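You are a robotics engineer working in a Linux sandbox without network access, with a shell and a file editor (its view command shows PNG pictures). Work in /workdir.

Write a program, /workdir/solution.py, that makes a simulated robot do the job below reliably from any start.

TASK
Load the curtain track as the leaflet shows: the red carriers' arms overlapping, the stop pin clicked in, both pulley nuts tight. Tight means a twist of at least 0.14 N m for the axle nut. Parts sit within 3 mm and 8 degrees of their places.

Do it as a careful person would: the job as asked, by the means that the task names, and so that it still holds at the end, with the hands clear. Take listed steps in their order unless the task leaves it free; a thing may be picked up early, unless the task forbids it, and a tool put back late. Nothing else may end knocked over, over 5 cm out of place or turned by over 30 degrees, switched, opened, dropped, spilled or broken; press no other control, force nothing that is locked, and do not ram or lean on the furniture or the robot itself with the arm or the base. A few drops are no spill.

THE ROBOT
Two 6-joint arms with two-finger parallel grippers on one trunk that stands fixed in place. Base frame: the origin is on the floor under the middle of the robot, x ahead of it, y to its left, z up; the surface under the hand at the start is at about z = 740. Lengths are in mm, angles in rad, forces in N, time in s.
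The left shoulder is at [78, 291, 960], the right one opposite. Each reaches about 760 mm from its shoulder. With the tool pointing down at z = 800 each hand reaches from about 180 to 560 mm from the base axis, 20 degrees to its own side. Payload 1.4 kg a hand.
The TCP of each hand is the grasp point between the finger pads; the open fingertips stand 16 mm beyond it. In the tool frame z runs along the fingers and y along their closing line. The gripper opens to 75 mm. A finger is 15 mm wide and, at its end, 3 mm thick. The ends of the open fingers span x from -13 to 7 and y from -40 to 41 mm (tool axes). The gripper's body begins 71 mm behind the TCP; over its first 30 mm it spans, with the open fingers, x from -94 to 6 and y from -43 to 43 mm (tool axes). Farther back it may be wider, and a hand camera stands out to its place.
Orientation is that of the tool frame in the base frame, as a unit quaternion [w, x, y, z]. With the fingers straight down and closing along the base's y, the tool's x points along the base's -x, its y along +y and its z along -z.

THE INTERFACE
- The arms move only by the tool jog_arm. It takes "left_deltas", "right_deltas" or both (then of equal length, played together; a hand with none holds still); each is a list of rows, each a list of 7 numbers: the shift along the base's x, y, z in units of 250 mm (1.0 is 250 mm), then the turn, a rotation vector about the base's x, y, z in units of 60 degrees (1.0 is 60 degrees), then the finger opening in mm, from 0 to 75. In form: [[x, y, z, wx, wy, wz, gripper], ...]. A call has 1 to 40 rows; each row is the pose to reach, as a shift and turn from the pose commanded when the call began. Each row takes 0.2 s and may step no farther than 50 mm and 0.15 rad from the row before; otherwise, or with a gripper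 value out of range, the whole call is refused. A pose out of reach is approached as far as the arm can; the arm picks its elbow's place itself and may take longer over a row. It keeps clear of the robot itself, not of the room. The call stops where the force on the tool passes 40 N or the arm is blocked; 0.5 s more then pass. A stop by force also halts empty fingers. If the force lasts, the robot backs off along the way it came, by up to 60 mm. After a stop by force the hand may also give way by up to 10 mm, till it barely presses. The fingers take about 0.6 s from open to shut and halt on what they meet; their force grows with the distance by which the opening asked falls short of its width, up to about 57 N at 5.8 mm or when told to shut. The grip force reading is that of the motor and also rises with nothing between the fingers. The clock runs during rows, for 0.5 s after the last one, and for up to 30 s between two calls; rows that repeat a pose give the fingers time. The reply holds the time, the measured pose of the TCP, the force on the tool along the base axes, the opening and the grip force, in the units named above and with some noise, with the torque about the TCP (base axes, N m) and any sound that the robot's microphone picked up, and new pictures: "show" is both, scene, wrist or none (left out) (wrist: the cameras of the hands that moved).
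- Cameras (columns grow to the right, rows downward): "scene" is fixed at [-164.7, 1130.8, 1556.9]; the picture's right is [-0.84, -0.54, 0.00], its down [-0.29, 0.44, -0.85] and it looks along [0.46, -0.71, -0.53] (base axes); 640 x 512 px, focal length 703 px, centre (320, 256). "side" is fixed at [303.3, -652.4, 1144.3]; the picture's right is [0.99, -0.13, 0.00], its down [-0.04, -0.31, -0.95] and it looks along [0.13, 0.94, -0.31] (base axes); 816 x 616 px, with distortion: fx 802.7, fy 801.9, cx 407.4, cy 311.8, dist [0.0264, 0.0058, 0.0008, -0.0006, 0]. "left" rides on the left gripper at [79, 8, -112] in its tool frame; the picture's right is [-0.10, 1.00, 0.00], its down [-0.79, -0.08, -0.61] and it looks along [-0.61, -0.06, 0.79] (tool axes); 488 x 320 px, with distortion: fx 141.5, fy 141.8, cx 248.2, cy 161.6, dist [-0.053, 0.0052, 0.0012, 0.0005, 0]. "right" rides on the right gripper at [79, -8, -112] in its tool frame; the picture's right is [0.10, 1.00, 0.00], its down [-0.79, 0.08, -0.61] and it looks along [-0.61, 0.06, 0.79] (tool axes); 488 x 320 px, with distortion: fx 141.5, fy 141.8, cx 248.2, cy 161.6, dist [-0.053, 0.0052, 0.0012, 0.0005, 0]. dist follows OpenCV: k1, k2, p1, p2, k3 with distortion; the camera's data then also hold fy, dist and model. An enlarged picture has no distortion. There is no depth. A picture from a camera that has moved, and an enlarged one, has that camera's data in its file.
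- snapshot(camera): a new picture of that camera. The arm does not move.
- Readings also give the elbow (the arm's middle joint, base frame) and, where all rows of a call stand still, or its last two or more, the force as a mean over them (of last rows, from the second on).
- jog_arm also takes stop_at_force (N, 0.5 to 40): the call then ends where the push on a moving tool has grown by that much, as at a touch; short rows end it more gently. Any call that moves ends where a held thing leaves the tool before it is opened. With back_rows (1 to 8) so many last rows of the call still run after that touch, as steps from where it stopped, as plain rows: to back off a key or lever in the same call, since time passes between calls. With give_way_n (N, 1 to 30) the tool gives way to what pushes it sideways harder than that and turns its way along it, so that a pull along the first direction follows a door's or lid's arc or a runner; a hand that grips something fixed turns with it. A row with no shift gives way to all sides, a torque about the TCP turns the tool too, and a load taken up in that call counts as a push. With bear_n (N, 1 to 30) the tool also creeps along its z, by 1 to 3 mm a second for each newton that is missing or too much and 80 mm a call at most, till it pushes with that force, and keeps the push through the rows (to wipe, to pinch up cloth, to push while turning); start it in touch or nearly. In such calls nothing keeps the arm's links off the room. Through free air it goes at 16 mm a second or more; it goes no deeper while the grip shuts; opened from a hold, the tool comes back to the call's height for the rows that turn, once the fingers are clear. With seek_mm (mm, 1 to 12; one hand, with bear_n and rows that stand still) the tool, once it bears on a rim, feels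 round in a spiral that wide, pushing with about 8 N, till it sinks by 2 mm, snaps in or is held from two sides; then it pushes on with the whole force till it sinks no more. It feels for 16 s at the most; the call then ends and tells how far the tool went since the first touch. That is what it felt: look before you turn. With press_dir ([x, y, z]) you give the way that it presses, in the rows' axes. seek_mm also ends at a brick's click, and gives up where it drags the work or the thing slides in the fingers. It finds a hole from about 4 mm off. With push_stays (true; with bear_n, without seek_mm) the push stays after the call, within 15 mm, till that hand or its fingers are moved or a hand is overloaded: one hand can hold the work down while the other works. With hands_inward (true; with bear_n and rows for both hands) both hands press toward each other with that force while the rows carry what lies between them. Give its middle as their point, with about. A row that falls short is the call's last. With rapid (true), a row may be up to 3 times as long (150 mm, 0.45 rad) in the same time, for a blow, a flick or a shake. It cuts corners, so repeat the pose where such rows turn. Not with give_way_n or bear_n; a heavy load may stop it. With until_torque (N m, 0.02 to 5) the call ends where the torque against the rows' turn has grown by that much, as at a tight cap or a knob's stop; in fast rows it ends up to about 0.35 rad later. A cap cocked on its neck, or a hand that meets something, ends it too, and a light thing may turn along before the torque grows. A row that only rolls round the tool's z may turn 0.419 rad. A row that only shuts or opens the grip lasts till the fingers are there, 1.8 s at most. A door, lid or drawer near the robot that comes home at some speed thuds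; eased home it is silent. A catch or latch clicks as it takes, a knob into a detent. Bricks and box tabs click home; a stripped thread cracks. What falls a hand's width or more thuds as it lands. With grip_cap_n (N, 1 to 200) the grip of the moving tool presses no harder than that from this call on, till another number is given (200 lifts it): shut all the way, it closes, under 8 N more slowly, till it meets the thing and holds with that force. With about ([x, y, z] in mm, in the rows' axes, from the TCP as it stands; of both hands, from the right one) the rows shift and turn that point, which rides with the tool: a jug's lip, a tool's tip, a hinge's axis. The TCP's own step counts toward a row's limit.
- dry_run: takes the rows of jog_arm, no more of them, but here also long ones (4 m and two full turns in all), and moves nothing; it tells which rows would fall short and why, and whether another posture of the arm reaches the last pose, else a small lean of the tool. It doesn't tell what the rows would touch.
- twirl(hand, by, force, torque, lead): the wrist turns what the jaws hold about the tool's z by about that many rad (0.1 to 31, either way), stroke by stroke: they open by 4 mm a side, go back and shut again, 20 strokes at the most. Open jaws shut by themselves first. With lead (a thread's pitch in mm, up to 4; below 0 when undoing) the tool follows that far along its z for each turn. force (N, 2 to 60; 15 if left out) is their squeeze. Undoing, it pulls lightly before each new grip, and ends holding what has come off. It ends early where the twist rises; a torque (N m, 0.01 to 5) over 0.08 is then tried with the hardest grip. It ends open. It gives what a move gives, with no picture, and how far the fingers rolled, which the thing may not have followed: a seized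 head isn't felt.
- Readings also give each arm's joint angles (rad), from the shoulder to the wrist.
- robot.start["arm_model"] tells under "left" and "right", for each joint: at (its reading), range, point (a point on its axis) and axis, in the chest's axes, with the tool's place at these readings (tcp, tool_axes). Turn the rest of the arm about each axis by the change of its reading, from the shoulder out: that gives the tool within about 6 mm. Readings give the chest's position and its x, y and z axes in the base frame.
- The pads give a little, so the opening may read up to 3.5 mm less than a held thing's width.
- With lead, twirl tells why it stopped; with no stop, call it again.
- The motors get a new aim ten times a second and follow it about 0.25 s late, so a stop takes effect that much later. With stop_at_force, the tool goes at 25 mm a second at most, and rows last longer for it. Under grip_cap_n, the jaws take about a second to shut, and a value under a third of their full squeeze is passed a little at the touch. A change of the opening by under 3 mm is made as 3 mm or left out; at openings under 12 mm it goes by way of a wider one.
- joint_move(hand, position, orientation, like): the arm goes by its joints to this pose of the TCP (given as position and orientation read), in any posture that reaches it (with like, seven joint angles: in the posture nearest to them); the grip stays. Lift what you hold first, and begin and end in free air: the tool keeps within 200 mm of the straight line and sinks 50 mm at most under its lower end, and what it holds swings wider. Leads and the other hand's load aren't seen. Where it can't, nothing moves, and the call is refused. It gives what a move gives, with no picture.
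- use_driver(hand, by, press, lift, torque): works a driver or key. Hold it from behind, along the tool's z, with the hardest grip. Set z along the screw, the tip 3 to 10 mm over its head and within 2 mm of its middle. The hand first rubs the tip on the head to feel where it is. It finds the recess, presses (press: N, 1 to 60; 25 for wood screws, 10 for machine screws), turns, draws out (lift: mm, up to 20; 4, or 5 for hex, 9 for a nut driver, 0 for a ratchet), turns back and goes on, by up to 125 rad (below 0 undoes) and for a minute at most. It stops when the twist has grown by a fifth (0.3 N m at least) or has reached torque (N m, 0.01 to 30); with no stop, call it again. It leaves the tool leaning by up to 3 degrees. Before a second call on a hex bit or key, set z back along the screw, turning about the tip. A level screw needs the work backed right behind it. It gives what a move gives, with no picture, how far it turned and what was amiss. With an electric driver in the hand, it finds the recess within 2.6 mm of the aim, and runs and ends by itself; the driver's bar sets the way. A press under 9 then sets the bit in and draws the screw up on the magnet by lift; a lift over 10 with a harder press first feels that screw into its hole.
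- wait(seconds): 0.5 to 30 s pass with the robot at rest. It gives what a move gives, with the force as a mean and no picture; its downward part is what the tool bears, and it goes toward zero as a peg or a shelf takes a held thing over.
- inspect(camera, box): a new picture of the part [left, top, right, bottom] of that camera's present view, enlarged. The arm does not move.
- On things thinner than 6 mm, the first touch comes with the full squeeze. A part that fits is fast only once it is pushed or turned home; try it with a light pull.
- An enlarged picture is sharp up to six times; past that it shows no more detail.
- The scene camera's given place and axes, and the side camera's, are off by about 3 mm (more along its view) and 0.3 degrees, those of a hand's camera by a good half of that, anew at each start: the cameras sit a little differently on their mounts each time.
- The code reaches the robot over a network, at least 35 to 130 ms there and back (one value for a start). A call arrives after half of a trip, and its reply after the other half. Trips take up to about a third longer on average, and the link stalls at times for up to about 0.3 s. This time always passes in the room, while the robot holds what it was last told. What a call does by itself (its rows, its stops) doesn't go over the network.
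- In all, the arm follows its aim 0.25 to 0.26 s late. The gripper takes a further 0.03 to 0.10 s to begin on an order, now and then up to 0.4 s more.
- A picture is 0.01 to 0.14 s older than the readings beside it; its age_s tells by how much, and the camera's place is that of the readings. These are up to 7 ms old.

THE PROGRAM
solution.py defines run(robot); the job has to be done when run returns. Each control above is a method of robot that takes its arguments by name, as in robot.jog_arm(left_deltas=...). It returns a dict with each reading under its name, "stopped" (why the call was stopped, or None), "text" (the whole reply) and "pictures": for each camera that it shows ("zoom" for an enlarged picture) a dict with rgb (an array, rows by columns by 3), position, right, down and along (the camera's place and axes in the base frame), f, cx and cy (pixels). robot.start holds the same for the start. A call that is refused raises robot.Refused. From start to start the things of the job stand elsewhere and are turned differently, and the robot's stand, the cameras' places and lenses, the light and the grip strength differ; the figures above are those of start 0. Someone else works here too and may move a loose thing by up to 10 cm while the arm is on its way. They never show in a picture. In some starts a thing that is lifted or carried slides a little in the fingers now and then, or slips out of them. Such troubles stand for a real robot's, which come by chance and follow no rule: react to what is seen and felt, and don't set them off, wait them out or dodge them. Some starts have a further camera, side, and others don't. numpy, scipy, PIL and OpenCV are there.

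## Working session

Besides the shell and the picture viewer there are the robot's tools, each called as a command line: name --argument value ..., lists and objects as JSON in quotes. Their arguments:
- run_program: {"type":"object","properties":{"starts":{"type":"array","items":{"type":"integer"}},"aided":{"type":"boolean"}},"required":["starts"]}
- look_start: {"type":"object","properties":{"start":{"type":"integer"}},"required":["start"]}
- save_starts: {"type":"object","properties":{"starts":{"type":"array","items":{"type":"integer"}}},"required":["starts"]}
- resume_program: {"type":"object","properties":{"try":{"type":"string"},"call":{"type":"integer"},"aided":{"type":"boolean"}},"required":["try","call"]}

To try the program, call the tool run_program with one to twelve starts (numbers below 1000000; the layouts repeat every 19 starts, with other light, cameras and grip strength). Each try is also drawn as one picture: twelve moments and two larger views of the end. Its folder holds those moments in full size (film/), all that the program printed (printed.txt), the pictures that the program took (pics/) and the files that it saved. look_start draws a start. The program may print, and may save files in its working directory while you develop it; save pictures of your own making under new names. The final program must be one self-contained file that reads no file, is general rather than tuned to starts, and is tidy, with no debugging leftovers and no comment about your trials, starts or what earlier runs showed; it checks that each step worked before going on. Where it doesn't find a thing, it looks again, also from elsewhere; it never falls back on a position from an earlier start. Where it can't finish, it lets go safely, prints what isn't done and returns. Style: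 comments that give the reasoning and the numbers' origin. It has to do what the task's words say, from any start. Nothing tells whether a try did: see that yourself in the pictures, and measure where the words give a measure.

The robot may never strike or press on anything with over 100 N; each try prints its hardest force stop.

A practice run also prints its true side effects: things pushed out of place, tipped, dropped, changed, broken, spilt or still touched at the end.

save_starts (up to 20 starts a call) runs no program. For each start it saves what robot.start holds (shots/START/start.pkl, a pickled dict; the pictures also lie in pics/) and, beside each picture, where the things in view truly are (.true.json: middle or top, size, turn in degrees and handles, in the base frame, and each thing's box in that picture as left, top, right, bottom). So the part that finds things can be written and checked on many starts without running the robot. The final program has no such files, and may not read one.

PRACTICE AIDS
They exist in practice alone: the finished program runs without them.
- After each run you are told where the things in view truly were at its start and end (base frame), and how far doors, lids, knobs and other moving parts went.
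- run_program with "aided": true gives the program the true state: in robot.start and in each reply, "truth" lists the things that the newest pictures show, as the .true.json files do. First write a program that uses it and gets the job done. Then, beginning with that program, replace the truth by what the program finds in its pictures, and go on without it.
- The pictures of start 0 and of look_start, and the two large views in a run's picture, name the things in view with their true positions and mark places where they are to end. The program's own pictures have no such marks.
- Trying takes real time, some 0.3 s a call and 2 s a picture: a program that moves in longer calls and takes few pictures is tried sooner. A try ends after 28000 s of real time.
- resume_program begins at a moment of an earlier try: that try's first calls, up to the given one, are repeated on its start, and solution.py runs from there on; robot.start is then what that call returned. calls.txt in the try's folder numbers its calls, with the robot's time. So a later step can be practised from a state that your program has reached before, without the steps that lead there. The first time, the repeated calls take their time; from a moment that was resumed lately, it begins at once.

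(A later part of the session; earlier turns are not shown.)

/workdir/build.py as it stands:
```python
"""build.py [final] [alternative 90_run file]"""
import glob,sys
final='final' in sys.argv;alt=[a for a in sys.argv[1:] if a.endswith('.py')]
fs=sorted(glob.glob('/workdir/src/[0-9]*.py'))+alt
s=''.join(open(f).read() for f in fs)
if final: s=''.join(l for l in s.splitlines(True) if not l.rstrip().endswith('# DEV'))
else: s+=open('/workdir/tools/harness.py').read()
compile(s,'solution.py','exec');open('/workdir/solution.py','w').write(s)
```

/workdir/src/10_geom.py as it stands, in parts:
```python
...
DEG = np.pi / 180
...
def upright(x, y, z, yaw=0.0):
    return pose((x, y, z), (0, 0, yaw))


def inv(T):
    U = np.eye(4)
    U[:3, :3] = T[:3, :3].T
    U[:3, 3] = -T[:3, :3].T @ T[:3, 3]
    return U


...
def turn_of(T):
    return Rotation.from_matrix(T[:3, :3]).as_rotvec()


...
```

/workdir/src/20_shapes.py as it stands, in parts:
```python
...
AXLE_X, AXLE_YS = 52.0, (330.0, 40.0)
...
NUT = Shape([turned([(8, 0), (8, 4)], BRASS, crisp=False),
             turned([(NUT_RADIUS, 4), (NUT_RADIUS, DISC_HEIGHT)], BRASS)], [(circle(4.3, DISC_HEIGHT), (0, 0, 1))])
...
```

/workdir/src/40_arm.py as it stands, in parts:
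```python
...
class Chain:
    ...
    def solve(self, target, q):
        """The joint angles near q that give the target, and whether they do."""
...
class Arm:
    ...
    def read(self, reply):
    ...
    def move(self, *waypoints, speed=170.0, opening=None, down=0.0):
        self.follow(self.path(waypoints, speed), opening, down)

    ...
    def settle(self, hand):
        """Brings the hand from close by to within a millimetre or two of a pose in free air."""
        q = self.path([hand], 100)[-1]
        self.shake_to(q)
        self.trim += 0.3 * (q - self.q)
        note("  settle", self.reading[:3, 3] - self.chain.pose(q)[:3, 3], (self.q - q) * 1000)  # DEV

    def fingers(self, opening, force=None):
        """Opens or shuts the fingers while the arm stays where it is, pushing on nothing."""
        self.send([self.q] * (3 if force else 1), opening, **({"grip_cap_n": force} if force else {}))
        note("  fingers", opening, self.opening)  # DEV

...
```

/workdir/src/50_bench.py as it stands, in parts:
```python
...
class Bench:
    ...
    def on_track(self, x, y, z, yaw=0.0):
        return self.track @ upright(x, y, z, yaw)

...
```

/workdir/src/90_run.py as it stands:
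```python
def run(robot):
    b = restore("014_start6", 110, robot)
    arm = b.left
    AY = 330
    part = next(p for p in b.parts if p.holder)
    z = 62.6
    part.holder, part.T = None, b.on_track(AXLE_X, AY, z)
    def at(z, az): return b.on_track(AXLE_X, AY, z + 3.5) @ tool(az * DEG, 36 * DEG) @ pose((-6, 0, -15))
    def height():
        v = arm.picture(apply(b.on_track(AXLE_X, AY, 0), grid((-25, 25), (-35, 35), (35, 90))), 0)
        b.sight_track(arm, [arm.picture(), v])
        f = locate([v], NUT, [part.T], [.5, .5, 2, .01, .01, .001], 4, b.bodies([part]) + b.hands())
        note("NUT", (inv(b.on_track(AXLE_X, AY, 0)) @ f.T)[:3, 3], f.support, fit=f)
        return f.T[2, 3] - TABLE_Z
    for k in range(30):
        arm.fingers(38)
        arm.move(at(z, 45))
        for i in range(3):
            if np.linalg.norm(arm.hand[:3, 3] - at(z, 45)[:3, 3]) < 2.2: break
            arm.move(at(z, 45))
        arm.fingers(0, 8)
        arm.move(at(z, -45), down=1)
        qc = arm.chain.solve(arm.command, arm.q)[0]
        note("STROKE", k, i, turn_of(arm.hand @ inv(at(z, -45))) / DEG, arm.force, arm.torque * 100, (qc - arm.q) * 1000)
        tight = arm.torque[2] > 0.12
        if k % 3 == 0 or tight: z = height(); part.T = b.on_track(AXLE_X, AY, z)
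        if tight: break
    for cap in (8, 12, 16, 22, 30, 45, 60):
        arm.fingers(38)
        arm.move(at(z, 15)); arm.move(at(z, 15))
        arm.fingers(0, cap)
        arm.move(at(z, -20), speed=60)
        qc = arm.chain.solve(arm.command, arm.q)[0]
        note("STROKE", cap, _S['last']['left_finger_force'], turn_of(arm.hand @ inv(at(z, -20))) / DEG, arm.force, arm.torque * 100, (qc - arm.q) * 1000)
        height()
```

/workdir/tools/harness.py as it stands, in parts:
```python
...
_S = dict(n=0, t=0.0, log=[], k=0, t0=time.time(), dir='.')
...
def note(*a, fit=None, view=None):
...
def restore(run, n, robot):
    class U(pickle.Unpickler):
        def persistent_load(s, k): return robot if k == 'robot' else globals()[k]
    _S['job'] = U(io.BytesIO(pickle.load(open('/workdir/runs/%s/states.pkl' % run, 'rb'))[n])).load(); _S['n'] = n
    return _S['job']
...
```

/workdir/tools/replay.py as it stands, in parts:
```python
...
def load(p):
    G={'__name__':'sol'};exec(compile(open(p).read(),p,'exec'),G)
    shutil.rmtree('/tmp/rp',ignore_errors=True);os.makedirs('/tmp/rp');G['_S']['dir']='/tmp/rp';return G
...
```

```bash
cd /workdir && grep -E "NUT|STROKE|END|Error|Failure|TEXT" runs/015*/dev.txt | cut -c1-170; python - <<'E'
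import pickle
L=pickle.load(open('/workdir/runs/015_start6/log.pkl','rb'))
print([(i+110,t['centre'][2],t['yaw']) for i,(n,k,r) in enumerate(L) if n=='inspect' for t in r.get('truth',[]) if t['name']=='axle nut' and t['centre'][0]>600])
E
```

```text
117 171s STROKE 0 2 [0.2 -0.2 0.2] [2.7 0.7 3.4] [0.0 3.0 1.0] [-6.5 19.1 -2.9 8.5 -7.8 -13.5] 
119 171s NUT [-0.1 0.0 62.5] 0.93 #2
126 185s STROKE 1 2 [-0.1 -0.4 -0.2] [-2.5 -1.2 0.2] [-2.0 -2.0 5.0] [-5.9 15.9 -0.4 8.5 0.6 -8.6] 
132 199s STROKE 2 2 [0.2 0.1 0.2] [-1.5 -1.5 -0.1] [-1.0 2.0 1.0] [-6.5 16.5 -7.4 11.2 -9.0 -14.4] 
138 212s STROKE 3 2 [0.0 -0.4 0.1] [-2.0 -2.4 0.8] [-2.0 -3.0 6.0] [-6.9 26.2 -24.0 25.7 -4.0 -14.5] 
140 212s NUT [-0.1 0.1 61.6] 0.92 #4
147 226s STROKE 4 2 [0.2 -0.0 0.5] [0.0 -0.7 0.1] [-5.0 5.0 2.0] [-5.9 23.1 -22.5 23.8 -10.3 -18.5] 
154 241s STROKE 5 2 [0.1 0.0 0.2] [-2.3 -1.1 0.6] [-3.0 2.0 7.0] [-5.3 17.4 -1.6 4.9 -5.8 -13.0] 
160 253s STROKE 6 2 [0.2 0.1 0.3] [-3.7 -1.2 0.2] [3.0 -7.0 6.0] [-5.7 16.8 -7.2 10.8 -9.3 -15.3] 
162 253s NUT [-0.1 0.1 60.7] 0.93 #6
169 268s STROKE 7 2 [0.1 -0.4 -0.0] [-3.3 -1.4 0.2] [5.0 -7.0 8.0] [-6.7 24.9 -19.9 22.2 -3.9 -11.0] 
176 282s STROKE 8 2 [0.3 -0.3 0.4] [0.0 -0.4 0.5] [-4.0 1.0 8.0] [-6.2 32.5 -31.6 27.9 -9.7 -17.2] 
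183 296s STROKE 9 2 [0.1 -0.1 0.3] [-3.5 -0.4 -0.5] [1.0 -2.0 4.0] [-6.9 21.8 -9.5 12.9 -7.6 -17.3] 
185 296s NUT [-0.1 0.0 59.8] 0.92 #8
191 309s STROKE 10 2 [-0.0 -0.2 0.3] [-1.3 -1.5 -0.1] [-10.0 4.0 3.0] [-5.3 22.1 -21.7 25.0 -4.4 -16.3] 
198 323s STROKE 11 2 [0.1 -0.2 0.2] [-2.9 -1.3 1.4] [-3.0 4.0 4.0] [-6.0 26.3 -15.4 15.2 -6.2 -14.9] 
204 336s STROKE 12 2 [0.3 0.1 0.5] [-0.7 -0.1 0.1] [-5.0 6.0 9.0] [-6.4 22.3 -9.9 10.1 -12.3 -18.4] 
206 336s NUT [-0.1 0.1 58.8] 0.94 #10
212 349s STROKE 13 2 [0.1 0.1 0.2] [-5.5 -1.1 0.8] [7.0 -10.0 5.0] [-5.4 15.2 -3.4 6.9 -7.6 -12.5] 
219 362s STROKE 14 2 [0.4 0.3 0.1] [-3.7 -0.6 -0.8] [7.0 -7.0 5.0] [-6.5 12.4 1.8 1.5 -11.3 -10.1] 
225 375s STROKE 15 2 [0.2 -0.2 0.4] [-2.4 -1.5 1.0] [0.0 -3.0 1.0] [-7.5 25.3 -12.3 13.8 -9.4 -17.8] 
227 375s NUT [-0.1 0.1 57.9] 0.93 #12
234 390s STROKE 16 2 [0.6 0.3 0.2] [-2.6 -0.5 0.5] [-6.0 0.0 5.0] [-7.0 15.4 -5.4 6.3 -16.3 -10.4] 
240 403s STROKE 17 2 [0.2 -0.1 0.2] [1.1 -2.0 -0.4] [-1.0 -4.0 4.0] [-6.4 23.5 -14.9 14.0 -8.1 -13.7] 
245 415s STROKE 18 1 [0.1 -0.2 -0.1] [-4.2 -1.2 0.2] [3.0 -11.0 5.0] [-6.6 19.1 -6.6 9.8 -4.6 -9.8] 
247 415s NUT [-0.1 0.1 56.9] 0.93 #14
254 429s STROKE 19 2 [0.1 -0.2 -0.1] [-4.1 -1.4 -0.1] [9.0 -5.0 3.0] [-7.1 15.5 -1.9 9.1 -5.0 -10.3] 
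261 443s STROKE 20 2 [0.2 -0.2 -0.0] [-2.9 -1.0 0.4] [-2.0 -2.0 3.0] [-7.3 21.2 -3.5 6.1 -6.7 -10.5] 
268 456s STROKE 21 2 [-0.1 -0.3 0.1] [-2.6 -0.7 -0.2] [-1.0 2.0 7.0] [-4.5 24.1 -7.1 8.4 -0.9 -13.2] 
270 456s NUT [-0.1 0.1 56.0] 0.88 #16
275 469s STROKE 22 1 [0.2 -0.2 0.3] [-1.5 -0.6 0.3] [0.0 2.0 4.0] [-6.7 27.6 -24.6 23.7 -9.3 -16.8] 
282 483s STROKE 23 2 [0.1 0.1 0.4] [-1.8 -0.7 0.1] [-2.0 2.0 9.0] [-4.6 18.2 -12.9 14.7 -7.9 -15.8] 
289 497s STROKE 24 2 [0.2 0.0 0.7] [-0.7 0.4 -0.3] [-4.0 3.0 10.0] [-5.3 27.7 -27.2 25.2 -11.5 -22.1] 
291 497s NUT [-0.1 0.0 55.4] 0.91 #18
298 511s TEXT stopped in row 11 (left hand): the held thing left the tool; the commanded pose is now the measured one 
    raise Failure(f"the {self.side} arm was stopped: {reply['stopped']}")
<run_path>.Failure: the left arm was stopped: stopped in row 11 (left hand): the held thing left the tool; the commanded pose is now the measured one
298 511s END real 241 cpu 7 
[(118, 810.0, 41.0), (139, 809.0, 131.0), (161, 809.0, -136.0), (184, 808.0, -30.0), (205, 807.0, 61.0), (226, 806.0, 152.0), (246, 805.0, -119.0), (269, 804.0, -28.0), (290, 803.0, 168.0)]
```

```bash
cd /workdir && grep -E "move|fingers" runs/015*/dev.txt | sed -n '8,34p' | cut -c1-120
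python - <<'E'
s=open('src/90_run.py').read()
s=s.replace('restore("014_start6", 110, robot)','restore("015_start6", 291, robot)').replace("part = next(p for p in b.parts if p.holder)","part = max([p for p in b.parts if p.shape is NUT], key=lambda p: p.T[2, 3])").replace("z = 62.6","z = 55.4").replace("for k in range(30)","for k in range(0)")
a=s.index("    for cap in")
s=s[:a]+'''    for cap in (8, 12, 16, 22, 30, 45, 60):
        arm.fingers(38)
        arm.move(at(z, 10)); arm.settle(at(z + 1, 10))
        arm.fingers(0, cap)
        H = arm.hand; A = b.on_track(AXLE_X, AY, 0)
        for turn in (3, 8, 16):
            goal = A @ upright(0, 0, 0, -turn * DEG) @ inv(A) @ H
            try: arm.move(goal, speed=40)
            except Failure: break
            qc = arm.chain.solve(arm.command, arm.q)[0]
            M = [robot.wait(seconds=1)["left_wrist_torque"][2] for _ in range(3)]
            note("STROKE", cap, turn, _S['last']['left_finger_force'], turn_of(arm.hand @ inv(goal)) / DEG, arm.force, M, (qc - arm.q) * 1000)
        height()
'''
open('src/90_run.py','w').write(s)
E
python build.py
```

```text
120 173s   fingers 38 38.20 
121 177s   move 17 [1.2 0.8 3.4] [-1.0 -10.9 11.6 -13.8 0.5 -1.8] [-1.7 -0.8 -0.3] 
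122 178s   move 2 [1.8 1.3 4.8] [-1.2 -8.7 1.9 -6.1 2.6 -0.7] [-1.1 -0.6 0.3] 
123 179s   move 2 [0.4 0.7 3.0] [-2.0 -4.7 -2.4 3.6 -3.3 -1.6] [0.6 1.3 -0.1] 
124 180s   move 2 [2.5 1.1 2.7] [-1.3 -4.0 1.6 -11.6 0.3 -2.4] [2.0 0.2 0.6] 
125 181s   fingers 0 25.20 
126 185s   move 17 [1.8 -1.1 1.9] [1.5 2.6 -10.4 2.3 -4.0 -0.5] [-2.5 -1.2 0.2] 
127 187s   fingers 38 38.00 
128 191s   move 17 [1.7 -0.0 3.7] [1.1 -8.4 5.9 -10.2 2.5 -3.0] [-1.7 0.5 0.5] 
129 192s   move 2 [1.2 0.2 3.5] [-1.6 -2.5 -8.7 6.9 -5.4 -1.7] [-3.7 -0.9 0.7] 
130 193s   move 2 [1.0 0.1 0.4] [-0.5 -1.1 2.1 -6.5 -1.6 -0.1] [1.0 -0.6 0.0] 
131 194s   fingers 0 25.20 
132 199s   move 17 [0.5 -0.3 -0.3] [2.1 2.0 -3.3 -0.5 5.6 5.3] [-1.5 -1.5 -0.1] 
133 200s   fingers 38 38.20 
134 204s   move 17 [1.9 -0.4 3.5] [1.9 -7.2 4.3 -9.6 2.9 -2.3] [-1.9 -0.3 0.1] 
135 205s   move 2 [1.9 -0.2 3.6] [-0.6 -1.3 -10.4 5.4 -4.8 -3.2] [0.7 0.3 0.5] 
136 206s   move 2 [1.4 -0.1 1.4] [0.7 -1.2 -0.9 -4.3 1.3 0.1] [0.9 -0.8 -0.4] 
137 207s   fingers 0 25.20 
138 212s   move 17 [1.1 -1.2 1.0] [2.5 -7.7 13.3 -15.0 0.6 5.4] [-2.0 -2.4 0.8] 
141 214s   fingers 38 38.20 
142 218s   move 17 [1.1 0.0 3.3] [0.5 -10.2 10.2 -11.4 1.7 0.6] [-1.3 -0.4 0.1] 
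143 219s   move 2 [1.2 0.8 3.0] [-1.2 -4.2 -1.9 -1.0 0.0 -1.5] [-2.0 0.5 1.0] 
144 220s   move 2 [1.3 0.1 3.0] [0.1 -3.7 -2.8 -0.2 0.6 -0.4] [0.1 -0.1 0.1] 
145 221s   move 2 [0.8 -0.0 2.5] [0.3 -5.8 3.0 -3.9 0.7 -0.1] [1.9 0.9 -0.6] 
146 222s   fingers 0 25.40 
147 226s   move 17 [0.4 0.1 -0.7] [1.5 -4.6 11.7 -13.0 6.9 9.4] [0.0 -0.7 0.1] 
148 228s   fingers 38 38.20 
```

resume_program --try "015_start6" --call 291 --aided true

```text
start 6: the program ran to its end; ended at 695 s after 126 calls; force stops 0; side effects: ct nut0 is still touched; picture: runs/016_start6/film.png
truly, at the start (base frame, mm): curtain glider middle [530.0, 226.0, 767.0], turned -87.0 degrees; curtain glider middle [422.0, 53.0, 767.0], turned -105.0 degrees; curtain glider middle [415.0, -14.0, 767.0], turned -81.0 degrees; curtain glider middle [421.0, -115.0, 767.0], turned -68.0 degrees; master carrier middle [476.0, 401.0, 767.0], turned -71.0 degrees; master carrier middle [402.0, 238.0, 767.0], turned 72.0 degrees; curtain glider middle [430.0, 130.0, 767.0], turned -113.0 degrees; curtain glider middle [489.0, 168.0, 767.0], turned -104.0 degrees; curtain glider middle [518.0, 81.0, 767.0], turned -88.0 degrees; curtain glider middle [522.0, -30.0, 767.0], turned -102.0 degrees; cord pulley middle [556.0, 454.0, 747.0], turned -54.0 degrees; cord pulley middle [436.0, 518.0, 747.0], turned -67.0 degrees; stop pin middle [602.0, -130.0, 763.0], turned -90.0 degrees; axle nut middle [384.0, 368.0, 747.0], turned 174.0 degrees; axle nut middle [387.0, 454.0, 747.0], turned 151.0 degrees
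truly, at the end (base frame, mm): curtain glider middle [530.0, 226.0, 767.0], turned -87.0 degrees; curtain glider middle [422.0, 53.0, 767.0], turned -105.0 degrees; curtain glider middle [415.0, -14.0, 767.0], turned -81.0 degrees; curtain glider middle [421.0, -115.0, 767.0], turned -68.0 degrees; master carrier middle [476.0, 401.0, 767.0], turned -71.0 degrees; master carrier middle [402.0, 238.0, 767.0], turned 72.0 degrees; curtain glider middle [430.0, 130.0, 767.0], turned -113.0 degrees; curtain glider middle [489.0, 168.0, 767.0], turned -104.0 degrees; curtain glider middle [518.0, 81.0, 767.0], turned -88.0 degrees; curtain glider middle [522.0, -30.0, 767.0], turned -102.0 degrees; cord pulley middle [630.0, 375.0, 788.0], turned -65.0 degrees; cord pulley middle [436.0, 518.0, 747.0], turned -67.0 degrees; stop pin middle [602.0, -130.0, 763.0], turned -90.0 degrees; axle nut middle [629.0, 375.0, 803.0], turned 154.0 degrees; axle nut middle [387.0, 454.0, 747.0], turned 151.0 degrees; curtain track leaflet middle [801.0, 109.0, 873.0], turned -69.0 degrees
```

```bash
cd /workdir && grep -E "NUT|STROKE|END|Error|Failure|TEXT" runs/016*/dev.txt | cut -c1-170; python - <<'E'
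import pickle
L=pickle.load(open('/workdir/runs/016_start6/log.pkl','rb'))
print([(i+291,t['centre'][2],t['yaw']) for i,(n,k,r) in enumerate(L) if n=='inspect' for t in r.get('truth',[]) if t['name']=='axle nut' and t['centre'][0]>600])
print([r['text'] for n,k,r in L if n=='wait'][-1][:420])
E
```

```text
299 512s STROKE 8 3 10.40 [0.3 -0.0 0.2] [1.8 1.1 0.3] [-0.02, -0.01, -0.04] [-0.9 -2.6 -5.8 -2.2 -12.5 -8.3] 
303 519s STROKE 8 8 9.90 [0.2 0.0 0.6] [-1.0 0.2 -0.2] [0.06, 0.08, 0.04] [-3.4 3.7 -15.1 5.7 -16.8 -16.3] 
307 526s STROKE 8 16 10.40 [0.4 0.3 0.8] [-2.4 -0.2 0.5] [0.08, 0.07, 0.06] [-4.2 5.0 -11.9 1.1 -23.4 -17.3] 
309 526s NUT [-0.0 0.2 55.3] 0.87 #2
317 540s STROKE 12 3 9.60 [0.3 -0.0 0.2] [-1.8 0.6 1.0] [-0.02, -0.08, 0.0] [-1.3 -2.5 -3.4 -2.0 -11.7 -8.2] 
321 546s STROKE 12 8 9.20 [0.3 0.1 0.5] [-1.0 -0.1 -0.1] [0.07, 0.09, 0.07] [-2.9 1.2 -6.9 0.2 -16.9 -12.6] 
325 554s STROKE 12 16 10.00 [0.5 -0.0 0.5] [1.3 1.2 -0.8] [0.08, 0.03, 0.07] [-3.2 6.5 -8.9 3.9 -19.1 -10.9] 
327 554s NUT [-0.0 0.1 55.3] 0.86 #4
335 567s STROKE 16 3 13.80 [0.1 0.1 0.6] [-0.3 0.6 -1.1] [0.01, -0.01, -0.01] [-2.2 -3.8 -1.0 -4.4 -13.1 -14.0] 
339 574s STROKE 16 8 12.10 [0.1 0.2 0.8] [2.5 -0.4 0.3] [0.1, 0.11, 0.09] [-4.4 -2.5 0.3 -6.3 -16.9 -20.0] 
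343 581s STROKE 16 16 13.70 [0.1 0.6 1.1] [0.8 0.8 0.7] [0.09, 0.09, 0.08] [-3.3 2.8 -4.3 -6.7 -19.0 -22.1] 
345 581s NUT [0.1 0.2 55.2] 0.84 #6
353 596s STROKE 22 3 18.50 [0.2 0.1 0.5] [0.7 -0.2 0.2] [-0.02, -0.05, -0.01] [-3.4 -3.5 -1.1 -3.1 -12.5 -13.2] 
357 603s STROKE 22 8 20.00 [0.1 0.1 0.7] [0.1 1.2 0.0] [0.02, 0.05, 0.05] [-3.4 1.1 -9.5 2.9 -14.7 -17.3] 
361 610s STROKE 22 16 20.50 [0.1 0.6 1.6] [0.3 -1.0 -0.3] [0.12, 0.18, 0.17] [-5.4 5.6 -8.0 -2.1 -23.9 -31.3] 
363 610s NUT [-0.0 0.1 55.3] 0.84 #8
371 624s STROKE 30 3 30.70 [0.0 -0.0 0.7] [0.3 -0.1 -0.1] [0.06, 0.08, 0.06] [-3.5 -1.8 -3.2 -2.0 -11.6 -18.2] 
375 630s STROKE 30 8 28.90 [0.2 0.1 0.5] [-0.7 1.4 -0.3] [0.04, 0.02, 0.03] [-4.6 0.6 -3.3 -2.4 -13.6 -15.4] 
379 638s STROKE 30 16 28.40 [0.0 0.4 1.5] [-0.2 0.0 0.4] [0.19, 0.13, 0.2] [-6.2 6.6 -10.2 0.7 -22.1 -31.7] 
381 638s NUT [0.0 0.1 55.3] 0.88 #10
389 652s STROKE 45 3 41.10 [-0.0 0.0 1.5] [0.1 0.8 1.3] [0.13, 0.15, 0.14] [-5.1 -4.0 1.0 -5.2 -20.8 -31.5] 
393 659s STROKE 45 8 40.10 [0.1 0.1 0.9] [-0.3 0.0 0.0] [0.06, 0.01, -0.01] [-2.7 -0.9 -3.4 -1.4 -15.0 -20.8] 
397 666s STROKE 45 16 37.90 [0.1 0.4 1.6] [1.0 1.2 -0.2] [0.27, 0.17, 0.18] [-3.8 6.8 -10.4 1.3 -23.9 -30.3] 
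399 666s NUT [0.1 0.1 55.3] 0.82 #12
407 680s STROKE 60 3 51.30 [0.1 0.0 1.7] [-2.0 -0.1 0.3] [0.19, 0.2, 0.2] [-4.6 -1.7 -3.2 -1.2 -23.0 -32.5] 
411 687s STROKE 60 8 51.90 [0.0 0.1 1.5] [1.3 -0.3 -0.5] [0.19, 0.2, 0.2] [-4.3 1.2 -5.6 1.8 -20.4 -29.3] 
415 695s STROKE 60 16 51.60 [0.2 0.3 1.0] [-0.1 0.9 0.3] [0.03, 0.01, -0.04] [-4.5 4.3 -6.5 0.7 -18.8 -20.4] 
417 695s NUT [-0.0 0.1 55.3] 0.85 #14
417 695s END real 336 cpu 5 
[(308, 803.0, 168.0), (326, 803.0, 168.0), (344, 803.0, 166.0), (362, 803.0, 164.0), (380, 803.0, 161.0), (398, 803.0, 161.0), (416, 803.0, 154.0)]
time: 694.7
left_position: [625.8, 378.0, 820.2]
left_orientation: [0.313, 0.027, 0.949, -0.029]
left_contact_force: [-1.6, 0.8, -0.4]
left_mean force: [-1.25, 0.48, 0.22]
left_wrist_torque: [-0.11, -0.02, -0.04]
left_opening: 24.4
left_finger_force: 51.6
left_joint angles: [-0.175, 0.913, 0.0, 1.225, 0.387, 1.396, -0.176]
left_elbow: [284.9, 340.0, 1120.9]
right_position: [304.0, -374.5, 980.4]
right_orientation: [0
```

```bash
cd /workdir && ls && wc -l src/*.py tools/*.py && cat src/00*.py src/10_geom.py src/20_shapes.py
```

```text
build.py
lay.py
pics
runs
shots
solution.py
src
start0
tools
  216 src/10_geom.py
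   91 src/20_shapes.py
  193 src/30_vision.py
   83 src/35_detect.py
  281 src/40_arm.py
  138 src/50_bench.py
   42 src/90_run.py
   26 tools/base0.py
   48 tools/dev.py
   25 tools/fake.py
   29 tools/fitfinger.py
    9 tools/fits.py
   68 tools/harness.py
   44 tools/kin.py
   13 tools/mont.py
   26 tools/replay.py
   54 tools/shapes.py
   20 tools/tri.py
 1406 total
from functools import cached_property, lru_cache

import cv2
import numpy as np
from scipy.spatial.transform import Rotation


# ---------------------------------------------------------------------------------------------
# Poses: 4 x 4 matrices, lengths in mm
# ---------------------------------------------------------------------------------------------

DEG = np.pi / 180


def unit(v):
    return v / np.maximum(np.linalg.norm(v, axis=-1, keepdims=True), 1e-12)


def pose(shift=(0, 0, 0), turn=(0, 0, 0)):
    T = np.eye(4)
    T[:3, :3] = cv2.Rodrigues(np.array(turn, float))[0]
    T[:3, 3] = shift
    return T


def upright(x, y, z, yaw=0.0):
    return pose((x, y, z), (0, 0, yaw))


def inv(T):
    U = np.eye(4)
    U[:3, :3] = T[:3, :3].T
    U[:3, 3] = -T[:3, :3].T @ T[:3, 3]
    return U


def apply(T, points):
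    return np.asarray(points, float) @ T[:3, :3].T + T[:3, 3]


def turn_of(T):
    return Rotation.from_matrix(T[:3, :3]).as_rotvec()


def to_six(T):
    return np.r_[T[:3, 3], turn_of(T)]


def from_six(v):
    return pose(v[:3], v[3:])


def yaw_of(T):
    return np.arctan2(T[1, 0] - T[0, 1], T[0, 0] + T[1, 1])


def tilt_of(T):
    return np.arccos(np.clip(T[2, 2], -1, 1))


def wrap(angle, period=2 * np.pi):
    return (angle + period / 2) % period - period / 2


def shifted(T, by):
    return pose(by) @ T


def grid(*axes):
    return np.stack(np.meshgrid(*axes, indexing="ij"), -1).reshape(-1, len(axes))


def steps(reach, step):
    count = int(np.ceil(reach / step - 1e-9))
    return np.arange(-count, count + 1) * step


def between(A, B, share):
    """The pose that lies this share of the straight way from A to B."""
    T = A @ pose(turn=share * turn_of(inv(A) @ B))
    T[:3, 3] = A[:3, 3] + share * (B[:3, 3] - A[:3, 3])
    return T


# ---------------------------------------------------------------------------------------------
# Shapes: unions of convex solids. They predict the edges in a picture and measure clearances.
# ---------------------------------------------------------------------------------------------

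class Solid:
    """A convex body stretched over a stack of outlines with equally many corners."""

    def __init__(self, outlines, paint, curved=False, crisp=True):
        rings = np.array(outlines, float)
        ahead = np.roll(rings, -1, axis=1)
        count = rings.shape[1]
        self.rings, self.paint, self.crisp = rings, paint, crisp
        self.centre, self.low, self.high = rings.mean((0, 1)), rings.min((0, 1)), rings.max((0, 1))
        self.radius = np.linalg.norm(rings - self.centre, axis=2).max()
        sides = unit(np.cross(ahead[1:] - rings[:-1], rings[1:] - ahead[:-1]))
        sides *= np.sign(((rings[:-1] - self.centre) * sides).sum(2, keepdims=True))
        caps = unit(np.cross(rings[[0, -1]], ahead[[0, -1]]).sum(1))
        caps *= np.sign(((rings[[0, -1], 0] - self.centre) * caps).sum(1, keepdims=True))
        self.normals = np.r_[sides.reshape(-1, 3), caps]
        self.offsets = (rings.reshape(-1, 3) @ self.normals.T).max(0)
        # An edge is its two ends and the normals of the two faces that meet in it.
        faces = np.r_[np.tile(caps[0], (1, count, 1)), sides, np.tile(caps[1], (1, count, 1))]
        around = np.stack([rings, ahead, faces[:-1], faces[1:]], 2).reshape(-1, 4, 3)
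        along = np.stack([rings[:-1], rings[1:], sides, np.roll(sides, 1, axis=1)], 2).reshape(-1, 4, 3)
        self.edges = np.r_[around, along]
        self.smooth = np.r_[np.zeros(len(around), bool), np.full(len(along), curved)]

    def hit(self, eye, rays):
        """Which unit rays from the eye meet the solid, how far away, and the normal there."""
        to_centre = self.centre - eye
        near = np.flatnonzero(to_centre @ to_centre - np.maximum(rays @ to_centre, 0) ** 2 < self.radius ** 2)
        if not len(near):
            return near, np.zeros(0), np.zeros((0, 3))
        slope = rays[near] @ self.normals.T + 1e-12
        reach = (self.offsets - self.normals @ eye) / slope
        entries = np.where(slope < 0, reach, -np.inf)
        enter, leave = entries.max(1), np.where(slope > 0, reach, np.inf).min(1)
        met = (enter < leave) & (enter > 0)
        return near[met], enter[met], self.normals[entries[met].argmax(1)]


class Shape:
    def __init__(self, solids, holes=()):
        """holes: (outline, normal) of each bore's mouth; it shows as an edge but hides nothing."""
        self.solids = solids
        self.low, self.high = np.min([s.low for s in solids], 0), np.max([s.high for s in solids], 0)
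        self.corners = grid(*zip(self.low, self.high))
        edges = [s.edges for s in solids if s.crisp]
        smooth = [s.smooth for s in solids if s.crisp]
        self.first_hole = sum(map(len, edges))
        for rim, normal in holes:
            normals = np.tile(np.array(normal, float), (len(rim), 1))
            edges.append(np.stack([rim, np.roll(rim, -1, axis=0), normals, normals], 1))
            smooth.append(np.zeros(len(rim), bool))
        edges, smooth = np.concatenate(edges), np.concatenate(smooth)
        # Long edges are cut up, so that each piece is nearly straight even in a distorted picture.
        pieces = np.maximum(1, np.ceil(np.linalg.norm(edges[:, 1] - edges[:, 0], axis=1) / 12)).astype(int)
        self.edge_of = np.repeat(np.arange(len(edges)), pieces)
        self.span = 1.0 / pieces[self.edge_of]
        self.begin = np.concatenate([np.arange(n) / n for n in pieces])
        self.edges, self.smooth = edges, smooth

    def on_edges(self, edge, share):
        ends = self.edges[edge]
        return ends[:, 0] + share[:, None] * (ends[:, 1] - ends[:, 0])

    @cached_property
    def skeleton(self):
        """Points all along the edges. Where two convex solids meet, an edge of one enters the other."""
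        points = np.concatenate([np.linspace(a, b, int(np.linalg.norm(b - a) / 3) + 2)
                                 for solid in self.solids for a, b in solid.edges[:, :2]])
        return points[np.unique(np.round(points / 1.5), axis=0, return_index=True)[1]]

    def distance(self, points, enough):
        """How near the points come, at the least (negative inside); `enough` if they stay farther."""
        points = points[((points > self.low - enough) & (points < self.high + enough)).all(1)]
        for solid in self.solids if len(points) else ():
            near = points[((points > solid.low - enough) & (points < solid.high + enough)).all(1)]
            if len(near):
                enough = min(enough, (near @ solid.normals.T - solid.offsets).max(1).min())
        return enough


def rectangle(x0, x1, y0, y1, z):
    return [(x0, y0, z), (x1, y0, z), (x1, y1, z), (x0, y1, z)]


def box(xs, ys, zs, paint, crisp=True):
    return Solid([rectangle(*xs, *ys, z) for z in zs], paint, crisp=crisp)


def bevelled(half_x, half_y, cut_x, cut_y, z):
    a, b, c, d = half_x, half_y, half_x - cut_x, half_y - cut_y
    return [(x, y, z) for x, y in ((a, d), (c, b), (-c, b), (-a, d), (-a, -d), (-c, -b), (c, -b), (a, -d))]


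def circle(radius, z, x=0.0, y=0.0, corners=40):
    angle = np.arange(corners) * 2 * np.pi / corners
    radius *= 1 + (np.pi / corners) ** 2 / 3  # so that the polygon has the circle's mean radius
    return np.c_[x + radius * np.cos(angle), y + radius * np.sin(angle), np.full(corners, float(z))]


def turned(profile, paint, x=0.0, y=0.0, crisp=True):
    """An upright body of revolution; the profile lists (radius, height)."""
    return Solid([circle(r, z, x, y) for r, z in profile], paint, curved=True, crisp=crisp)


def cast(bodies, eye, rays):
    """What each ray meets first among (shape, pose) bodies: distance, normal, paint, body's index."""
    depth, normal = np.full(len(rays), 1e9), np.zeros((len(rays), 3))
    paint, which = np.zeros(len(rays), int), np.full(len(rays), -1)
    for index, (shape, T) in enumerate(bodies):
        own_eye, own_rays = apply(inv(T), eye), rays @ T[:3, :3]
        for solid in shape.solids:
            met, distance, facing = solid.hit(own_eye, own_rays)
            if len(met):
                first = distance < depth[met]
                met = met[first]
                depth[met], normal[met] = distance[first], facing[first] @ T[:3, :3].T
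                paint[met], which[met] = solid.paint, index
    return depth, normal, paint, which


def clearance(shape, T, bodies, enough=12.0):
    """The narrowest gap between a posed shape and some (shape, pose) bodies, up to `enough`."""
    for other, U in bodies:
        relative = inv(T) @ U
        corners = apply(relative, other.corners)
        if (corners.min(0) < shape.high + enough).all() and (corners.max(0) > shape.low - enough).all():
            enough = shape.distance(apply(relative, other.skeleton), enough)
            enough = other.distance(apply(inv(relative), shape.skeleton), enough)
    return enough


# ---------------------------------------------------------------------------------------------
# The kit and the hand. Sizes are measured from enlarged pictures. Each thing's origin is under its
# middle; the track's is on the table under its mouth, with y running to the closed end and x
# towards the pulley axles.
# ---------------------------------------------------------------------------------------------

TABLE_Z = 740.0
METAL, BLACK, WOOD, WHITE, RED, BLUE, BRASS, ORANGE, HAND = range(1, 10)

FLOOR_Z, LIP_Z = 40.0, 58.0     # the channel's floor and the top of its lips
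CHANNEL_LENGTH, LEDGE_LENGTH = 360.0, 34.4
PIN_HOLE_Y = 20.8
AXLE_X, AXLE_YS = 52.0, (330.0, 40.0)
SHOULDER_Z, STUD_TOP_Z = 55.5, 67.1
EYE_Z, EYE_RADIUS = 44.0, 10.0  # the eye of a glider or carrier, by whose rim it is held
PULLEY_RADIUS, NUT_RADIUS, DISC_HEIGHT = 24.0, 13.0, 14.0
PIN_SHANK, PIN_LENGTH, PIN_HEAD_RADIUS = 25.0, 38.0, 10.0
PIN_IN_BLOCK_Z = 4.0            # height of the pin's tip while it stands in its wooden block


def track_shape():
    half, end = 16.8, CHANNEL_LENGTH
    solids = [box((-half, half), (-LEDGE_LENGTH, end + 4), (37, FLOOR_Z), METAL),
              box((-half, half), (end, end + 4), (FLOOR_Z, LIP_Z), BLACK)]
    for side in (-1, 1):
        solids += [box((side * 14, side * half), (0, end), (FLOOR_Z, 55), METAL),
                   box((side * 4.2, side * half), (0, end), (55, LIP_Z), METAL)]
    for y in AXLE_YS:
        solids += [box((half, 74.8), (y - 19.9, y + 19.9), (37, FLOOR_Z), BLACK),
                   turned([(6, FLOOR_Z), (6, SHOULDER_Z - 1), (5, SHOULDER_Z)], METAL, AXLE_X, y),
                   turned([(3.9, SHOULDER_Z), (3.9, STUD_TOP_Z - 0.8), (3.1, STUD_TOP_Z)], METAL, AXLE_X, y)]
    for y in (99.6, 269.7):
        solids.append(box((-44.1, 44.1), (y - 18.4, y + 18.4), (0, 37), WOOD))
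    return Shape(solids, [(circle(4, FLOOR_Z, 0, PIN_HOLE_Y), (0, 0, 1))])


def runner_shape(length, paint, with_arm):
    """A glider or a carrier: a foot with tapered ends, a stem and an eye. The arm points to -y."""
    def section(half, height, y):
        return [(-half, y, 0), (half, y, 0), (half, y, height), (-half, y, height)]

    def eye(radius, x):
        return circle(radius, x, 0, EYE_Z, corners=28)[:, [2, 0, 1]]

    end = length / 2
    solids = [Solid([section(11, 12, -end), section(13, 13.5, 3 - end),
                     section(13, 13.5, end - 3), section(11, 12, end)], paint),
              Solid([bevelled(3, 7, 1.5, 2, z) for z in (13.5, 38)], paint),
              Solid([eye(EYE_RADIUS, x) for x in (-3, 3)], paint, curved=True)]
    if with_arm:
        solids += [box((7.1, 9.4), (-45.9, 5.9), (23.6, 35.4), paint),
                   box((2, 7.1), (-5, 5), (23.6, 35.4), paint, crisp=False)]
    return Shape(solids, [(eye(4.45, 3 * side), (side, 0, 0)) for side in (-1, 1)])


@lru_cache(maxsize=None)
def hand_shape(opening, bulky=False):
    """The gripper in tool axes as it looks, or, if bulky, with all of it that may bump into things."""
    # Sections of a finger: z, x from and to, and its two faces counted outward from the opening.
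    sections = [(13.0, -4, 3.9, -0.3, 2.3), (11.8, -6.5, 6.4, -0.3, 2.5), (-12.3, -28, 6.3, 0.5, 6.8),
                (-28.1, -42.1, 6.3, 1.6, 13.1), (-56, -72, 6.3, 2, 25)]
    if bulky:  # the pads reach some 2 mm farther than the fingers seem to
        sections[:2] = [(15.0, -6, 6, 0, 3), (14.0, -7.5, 7, 0, 3.1)]
    solids = [box((-94, 6), (-50, 50), (-101, -56), HAND, crisp=False),
              Solid([circle(34, z, x=-44, corners=10) for z in (-190, -101)], HAND, crisp=False)]
    for side in (-1, 1):
        rings = [rectangle(x0, x1, side * (opening / 2 + inner), side * (opening / 2 + outer), z)
                 for z, x0, x1, inner, outer in sections]
        solids += [Solid(rings[:3], HAND), Solid(rings[2:4], HAND), Solid(rings[3:], HAND, crisp=False)]
    if bulky:  # the camera, a cube behind its lens, and its stalk
        square = ((68, -120), (90, -104), (106, -125), (84, -141))
        solids += [Solid([[(x, y, z) for x, z in square] for y in (-22, 22)], HAND),
                   box((-12, 80), (-20, 20), (-145, -120), HAND)]
    return Shape(solids)


TRACK = track_shape()
GLIDER_LENGTH, CARRIER_LENGTH = 30.0, 44.0
GLIDER = runner_shape(GLIDER_LENGTH, WHITE, with_arm=False)
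CARRIER = runner_shape(CARRIER_LENGTH, RED, with_arm=True)
PULLEY = Shape([turned([(PULLEY_RADIUS, 0), (PULLEY_RADIUS, 2), (15, 7)], BLUE),
                turned([(15, 7), (PULLEY_RADIUS, 12), (PULLEY_RADIUS, DISC_HEIGHT)], BLUE),
                turned([(18.5, 2), (18.5, 12)], BLUE, crisp=False)], [(circle(6.5, DISC_HEIGHT), (0, 0, 1))])
NUT = Shape([turned([(8, 0), (8, 4)], BRASS, crisp=False),
             turned([(NUT_RADIUS, 4), (NUT_RADIUS, DISC_HEIGHT)], BRASS)], [(circle(4.3, DISC_HEIGHT), (0, 0, 1))])
PIN = Shape([turned([(2, 0), (3.1, 2), (3.1, PIN_SHANK)], METAL),
             turned([(PIN_HEAD_RADIUS, PIN_SHANK), (PIN_HEAD_RADIUS, PIN_LENGTH - 0.8),
                     (PIN_HEAD_RADIUS - 0.8, PIN_LENGTH)], ORANGE)])
PIN_BLOCK = Shape([box((-20, 20), (-20, 20), (0, 18.5), WOOD)])cat: 'src/00*.py': No such file or directory
```

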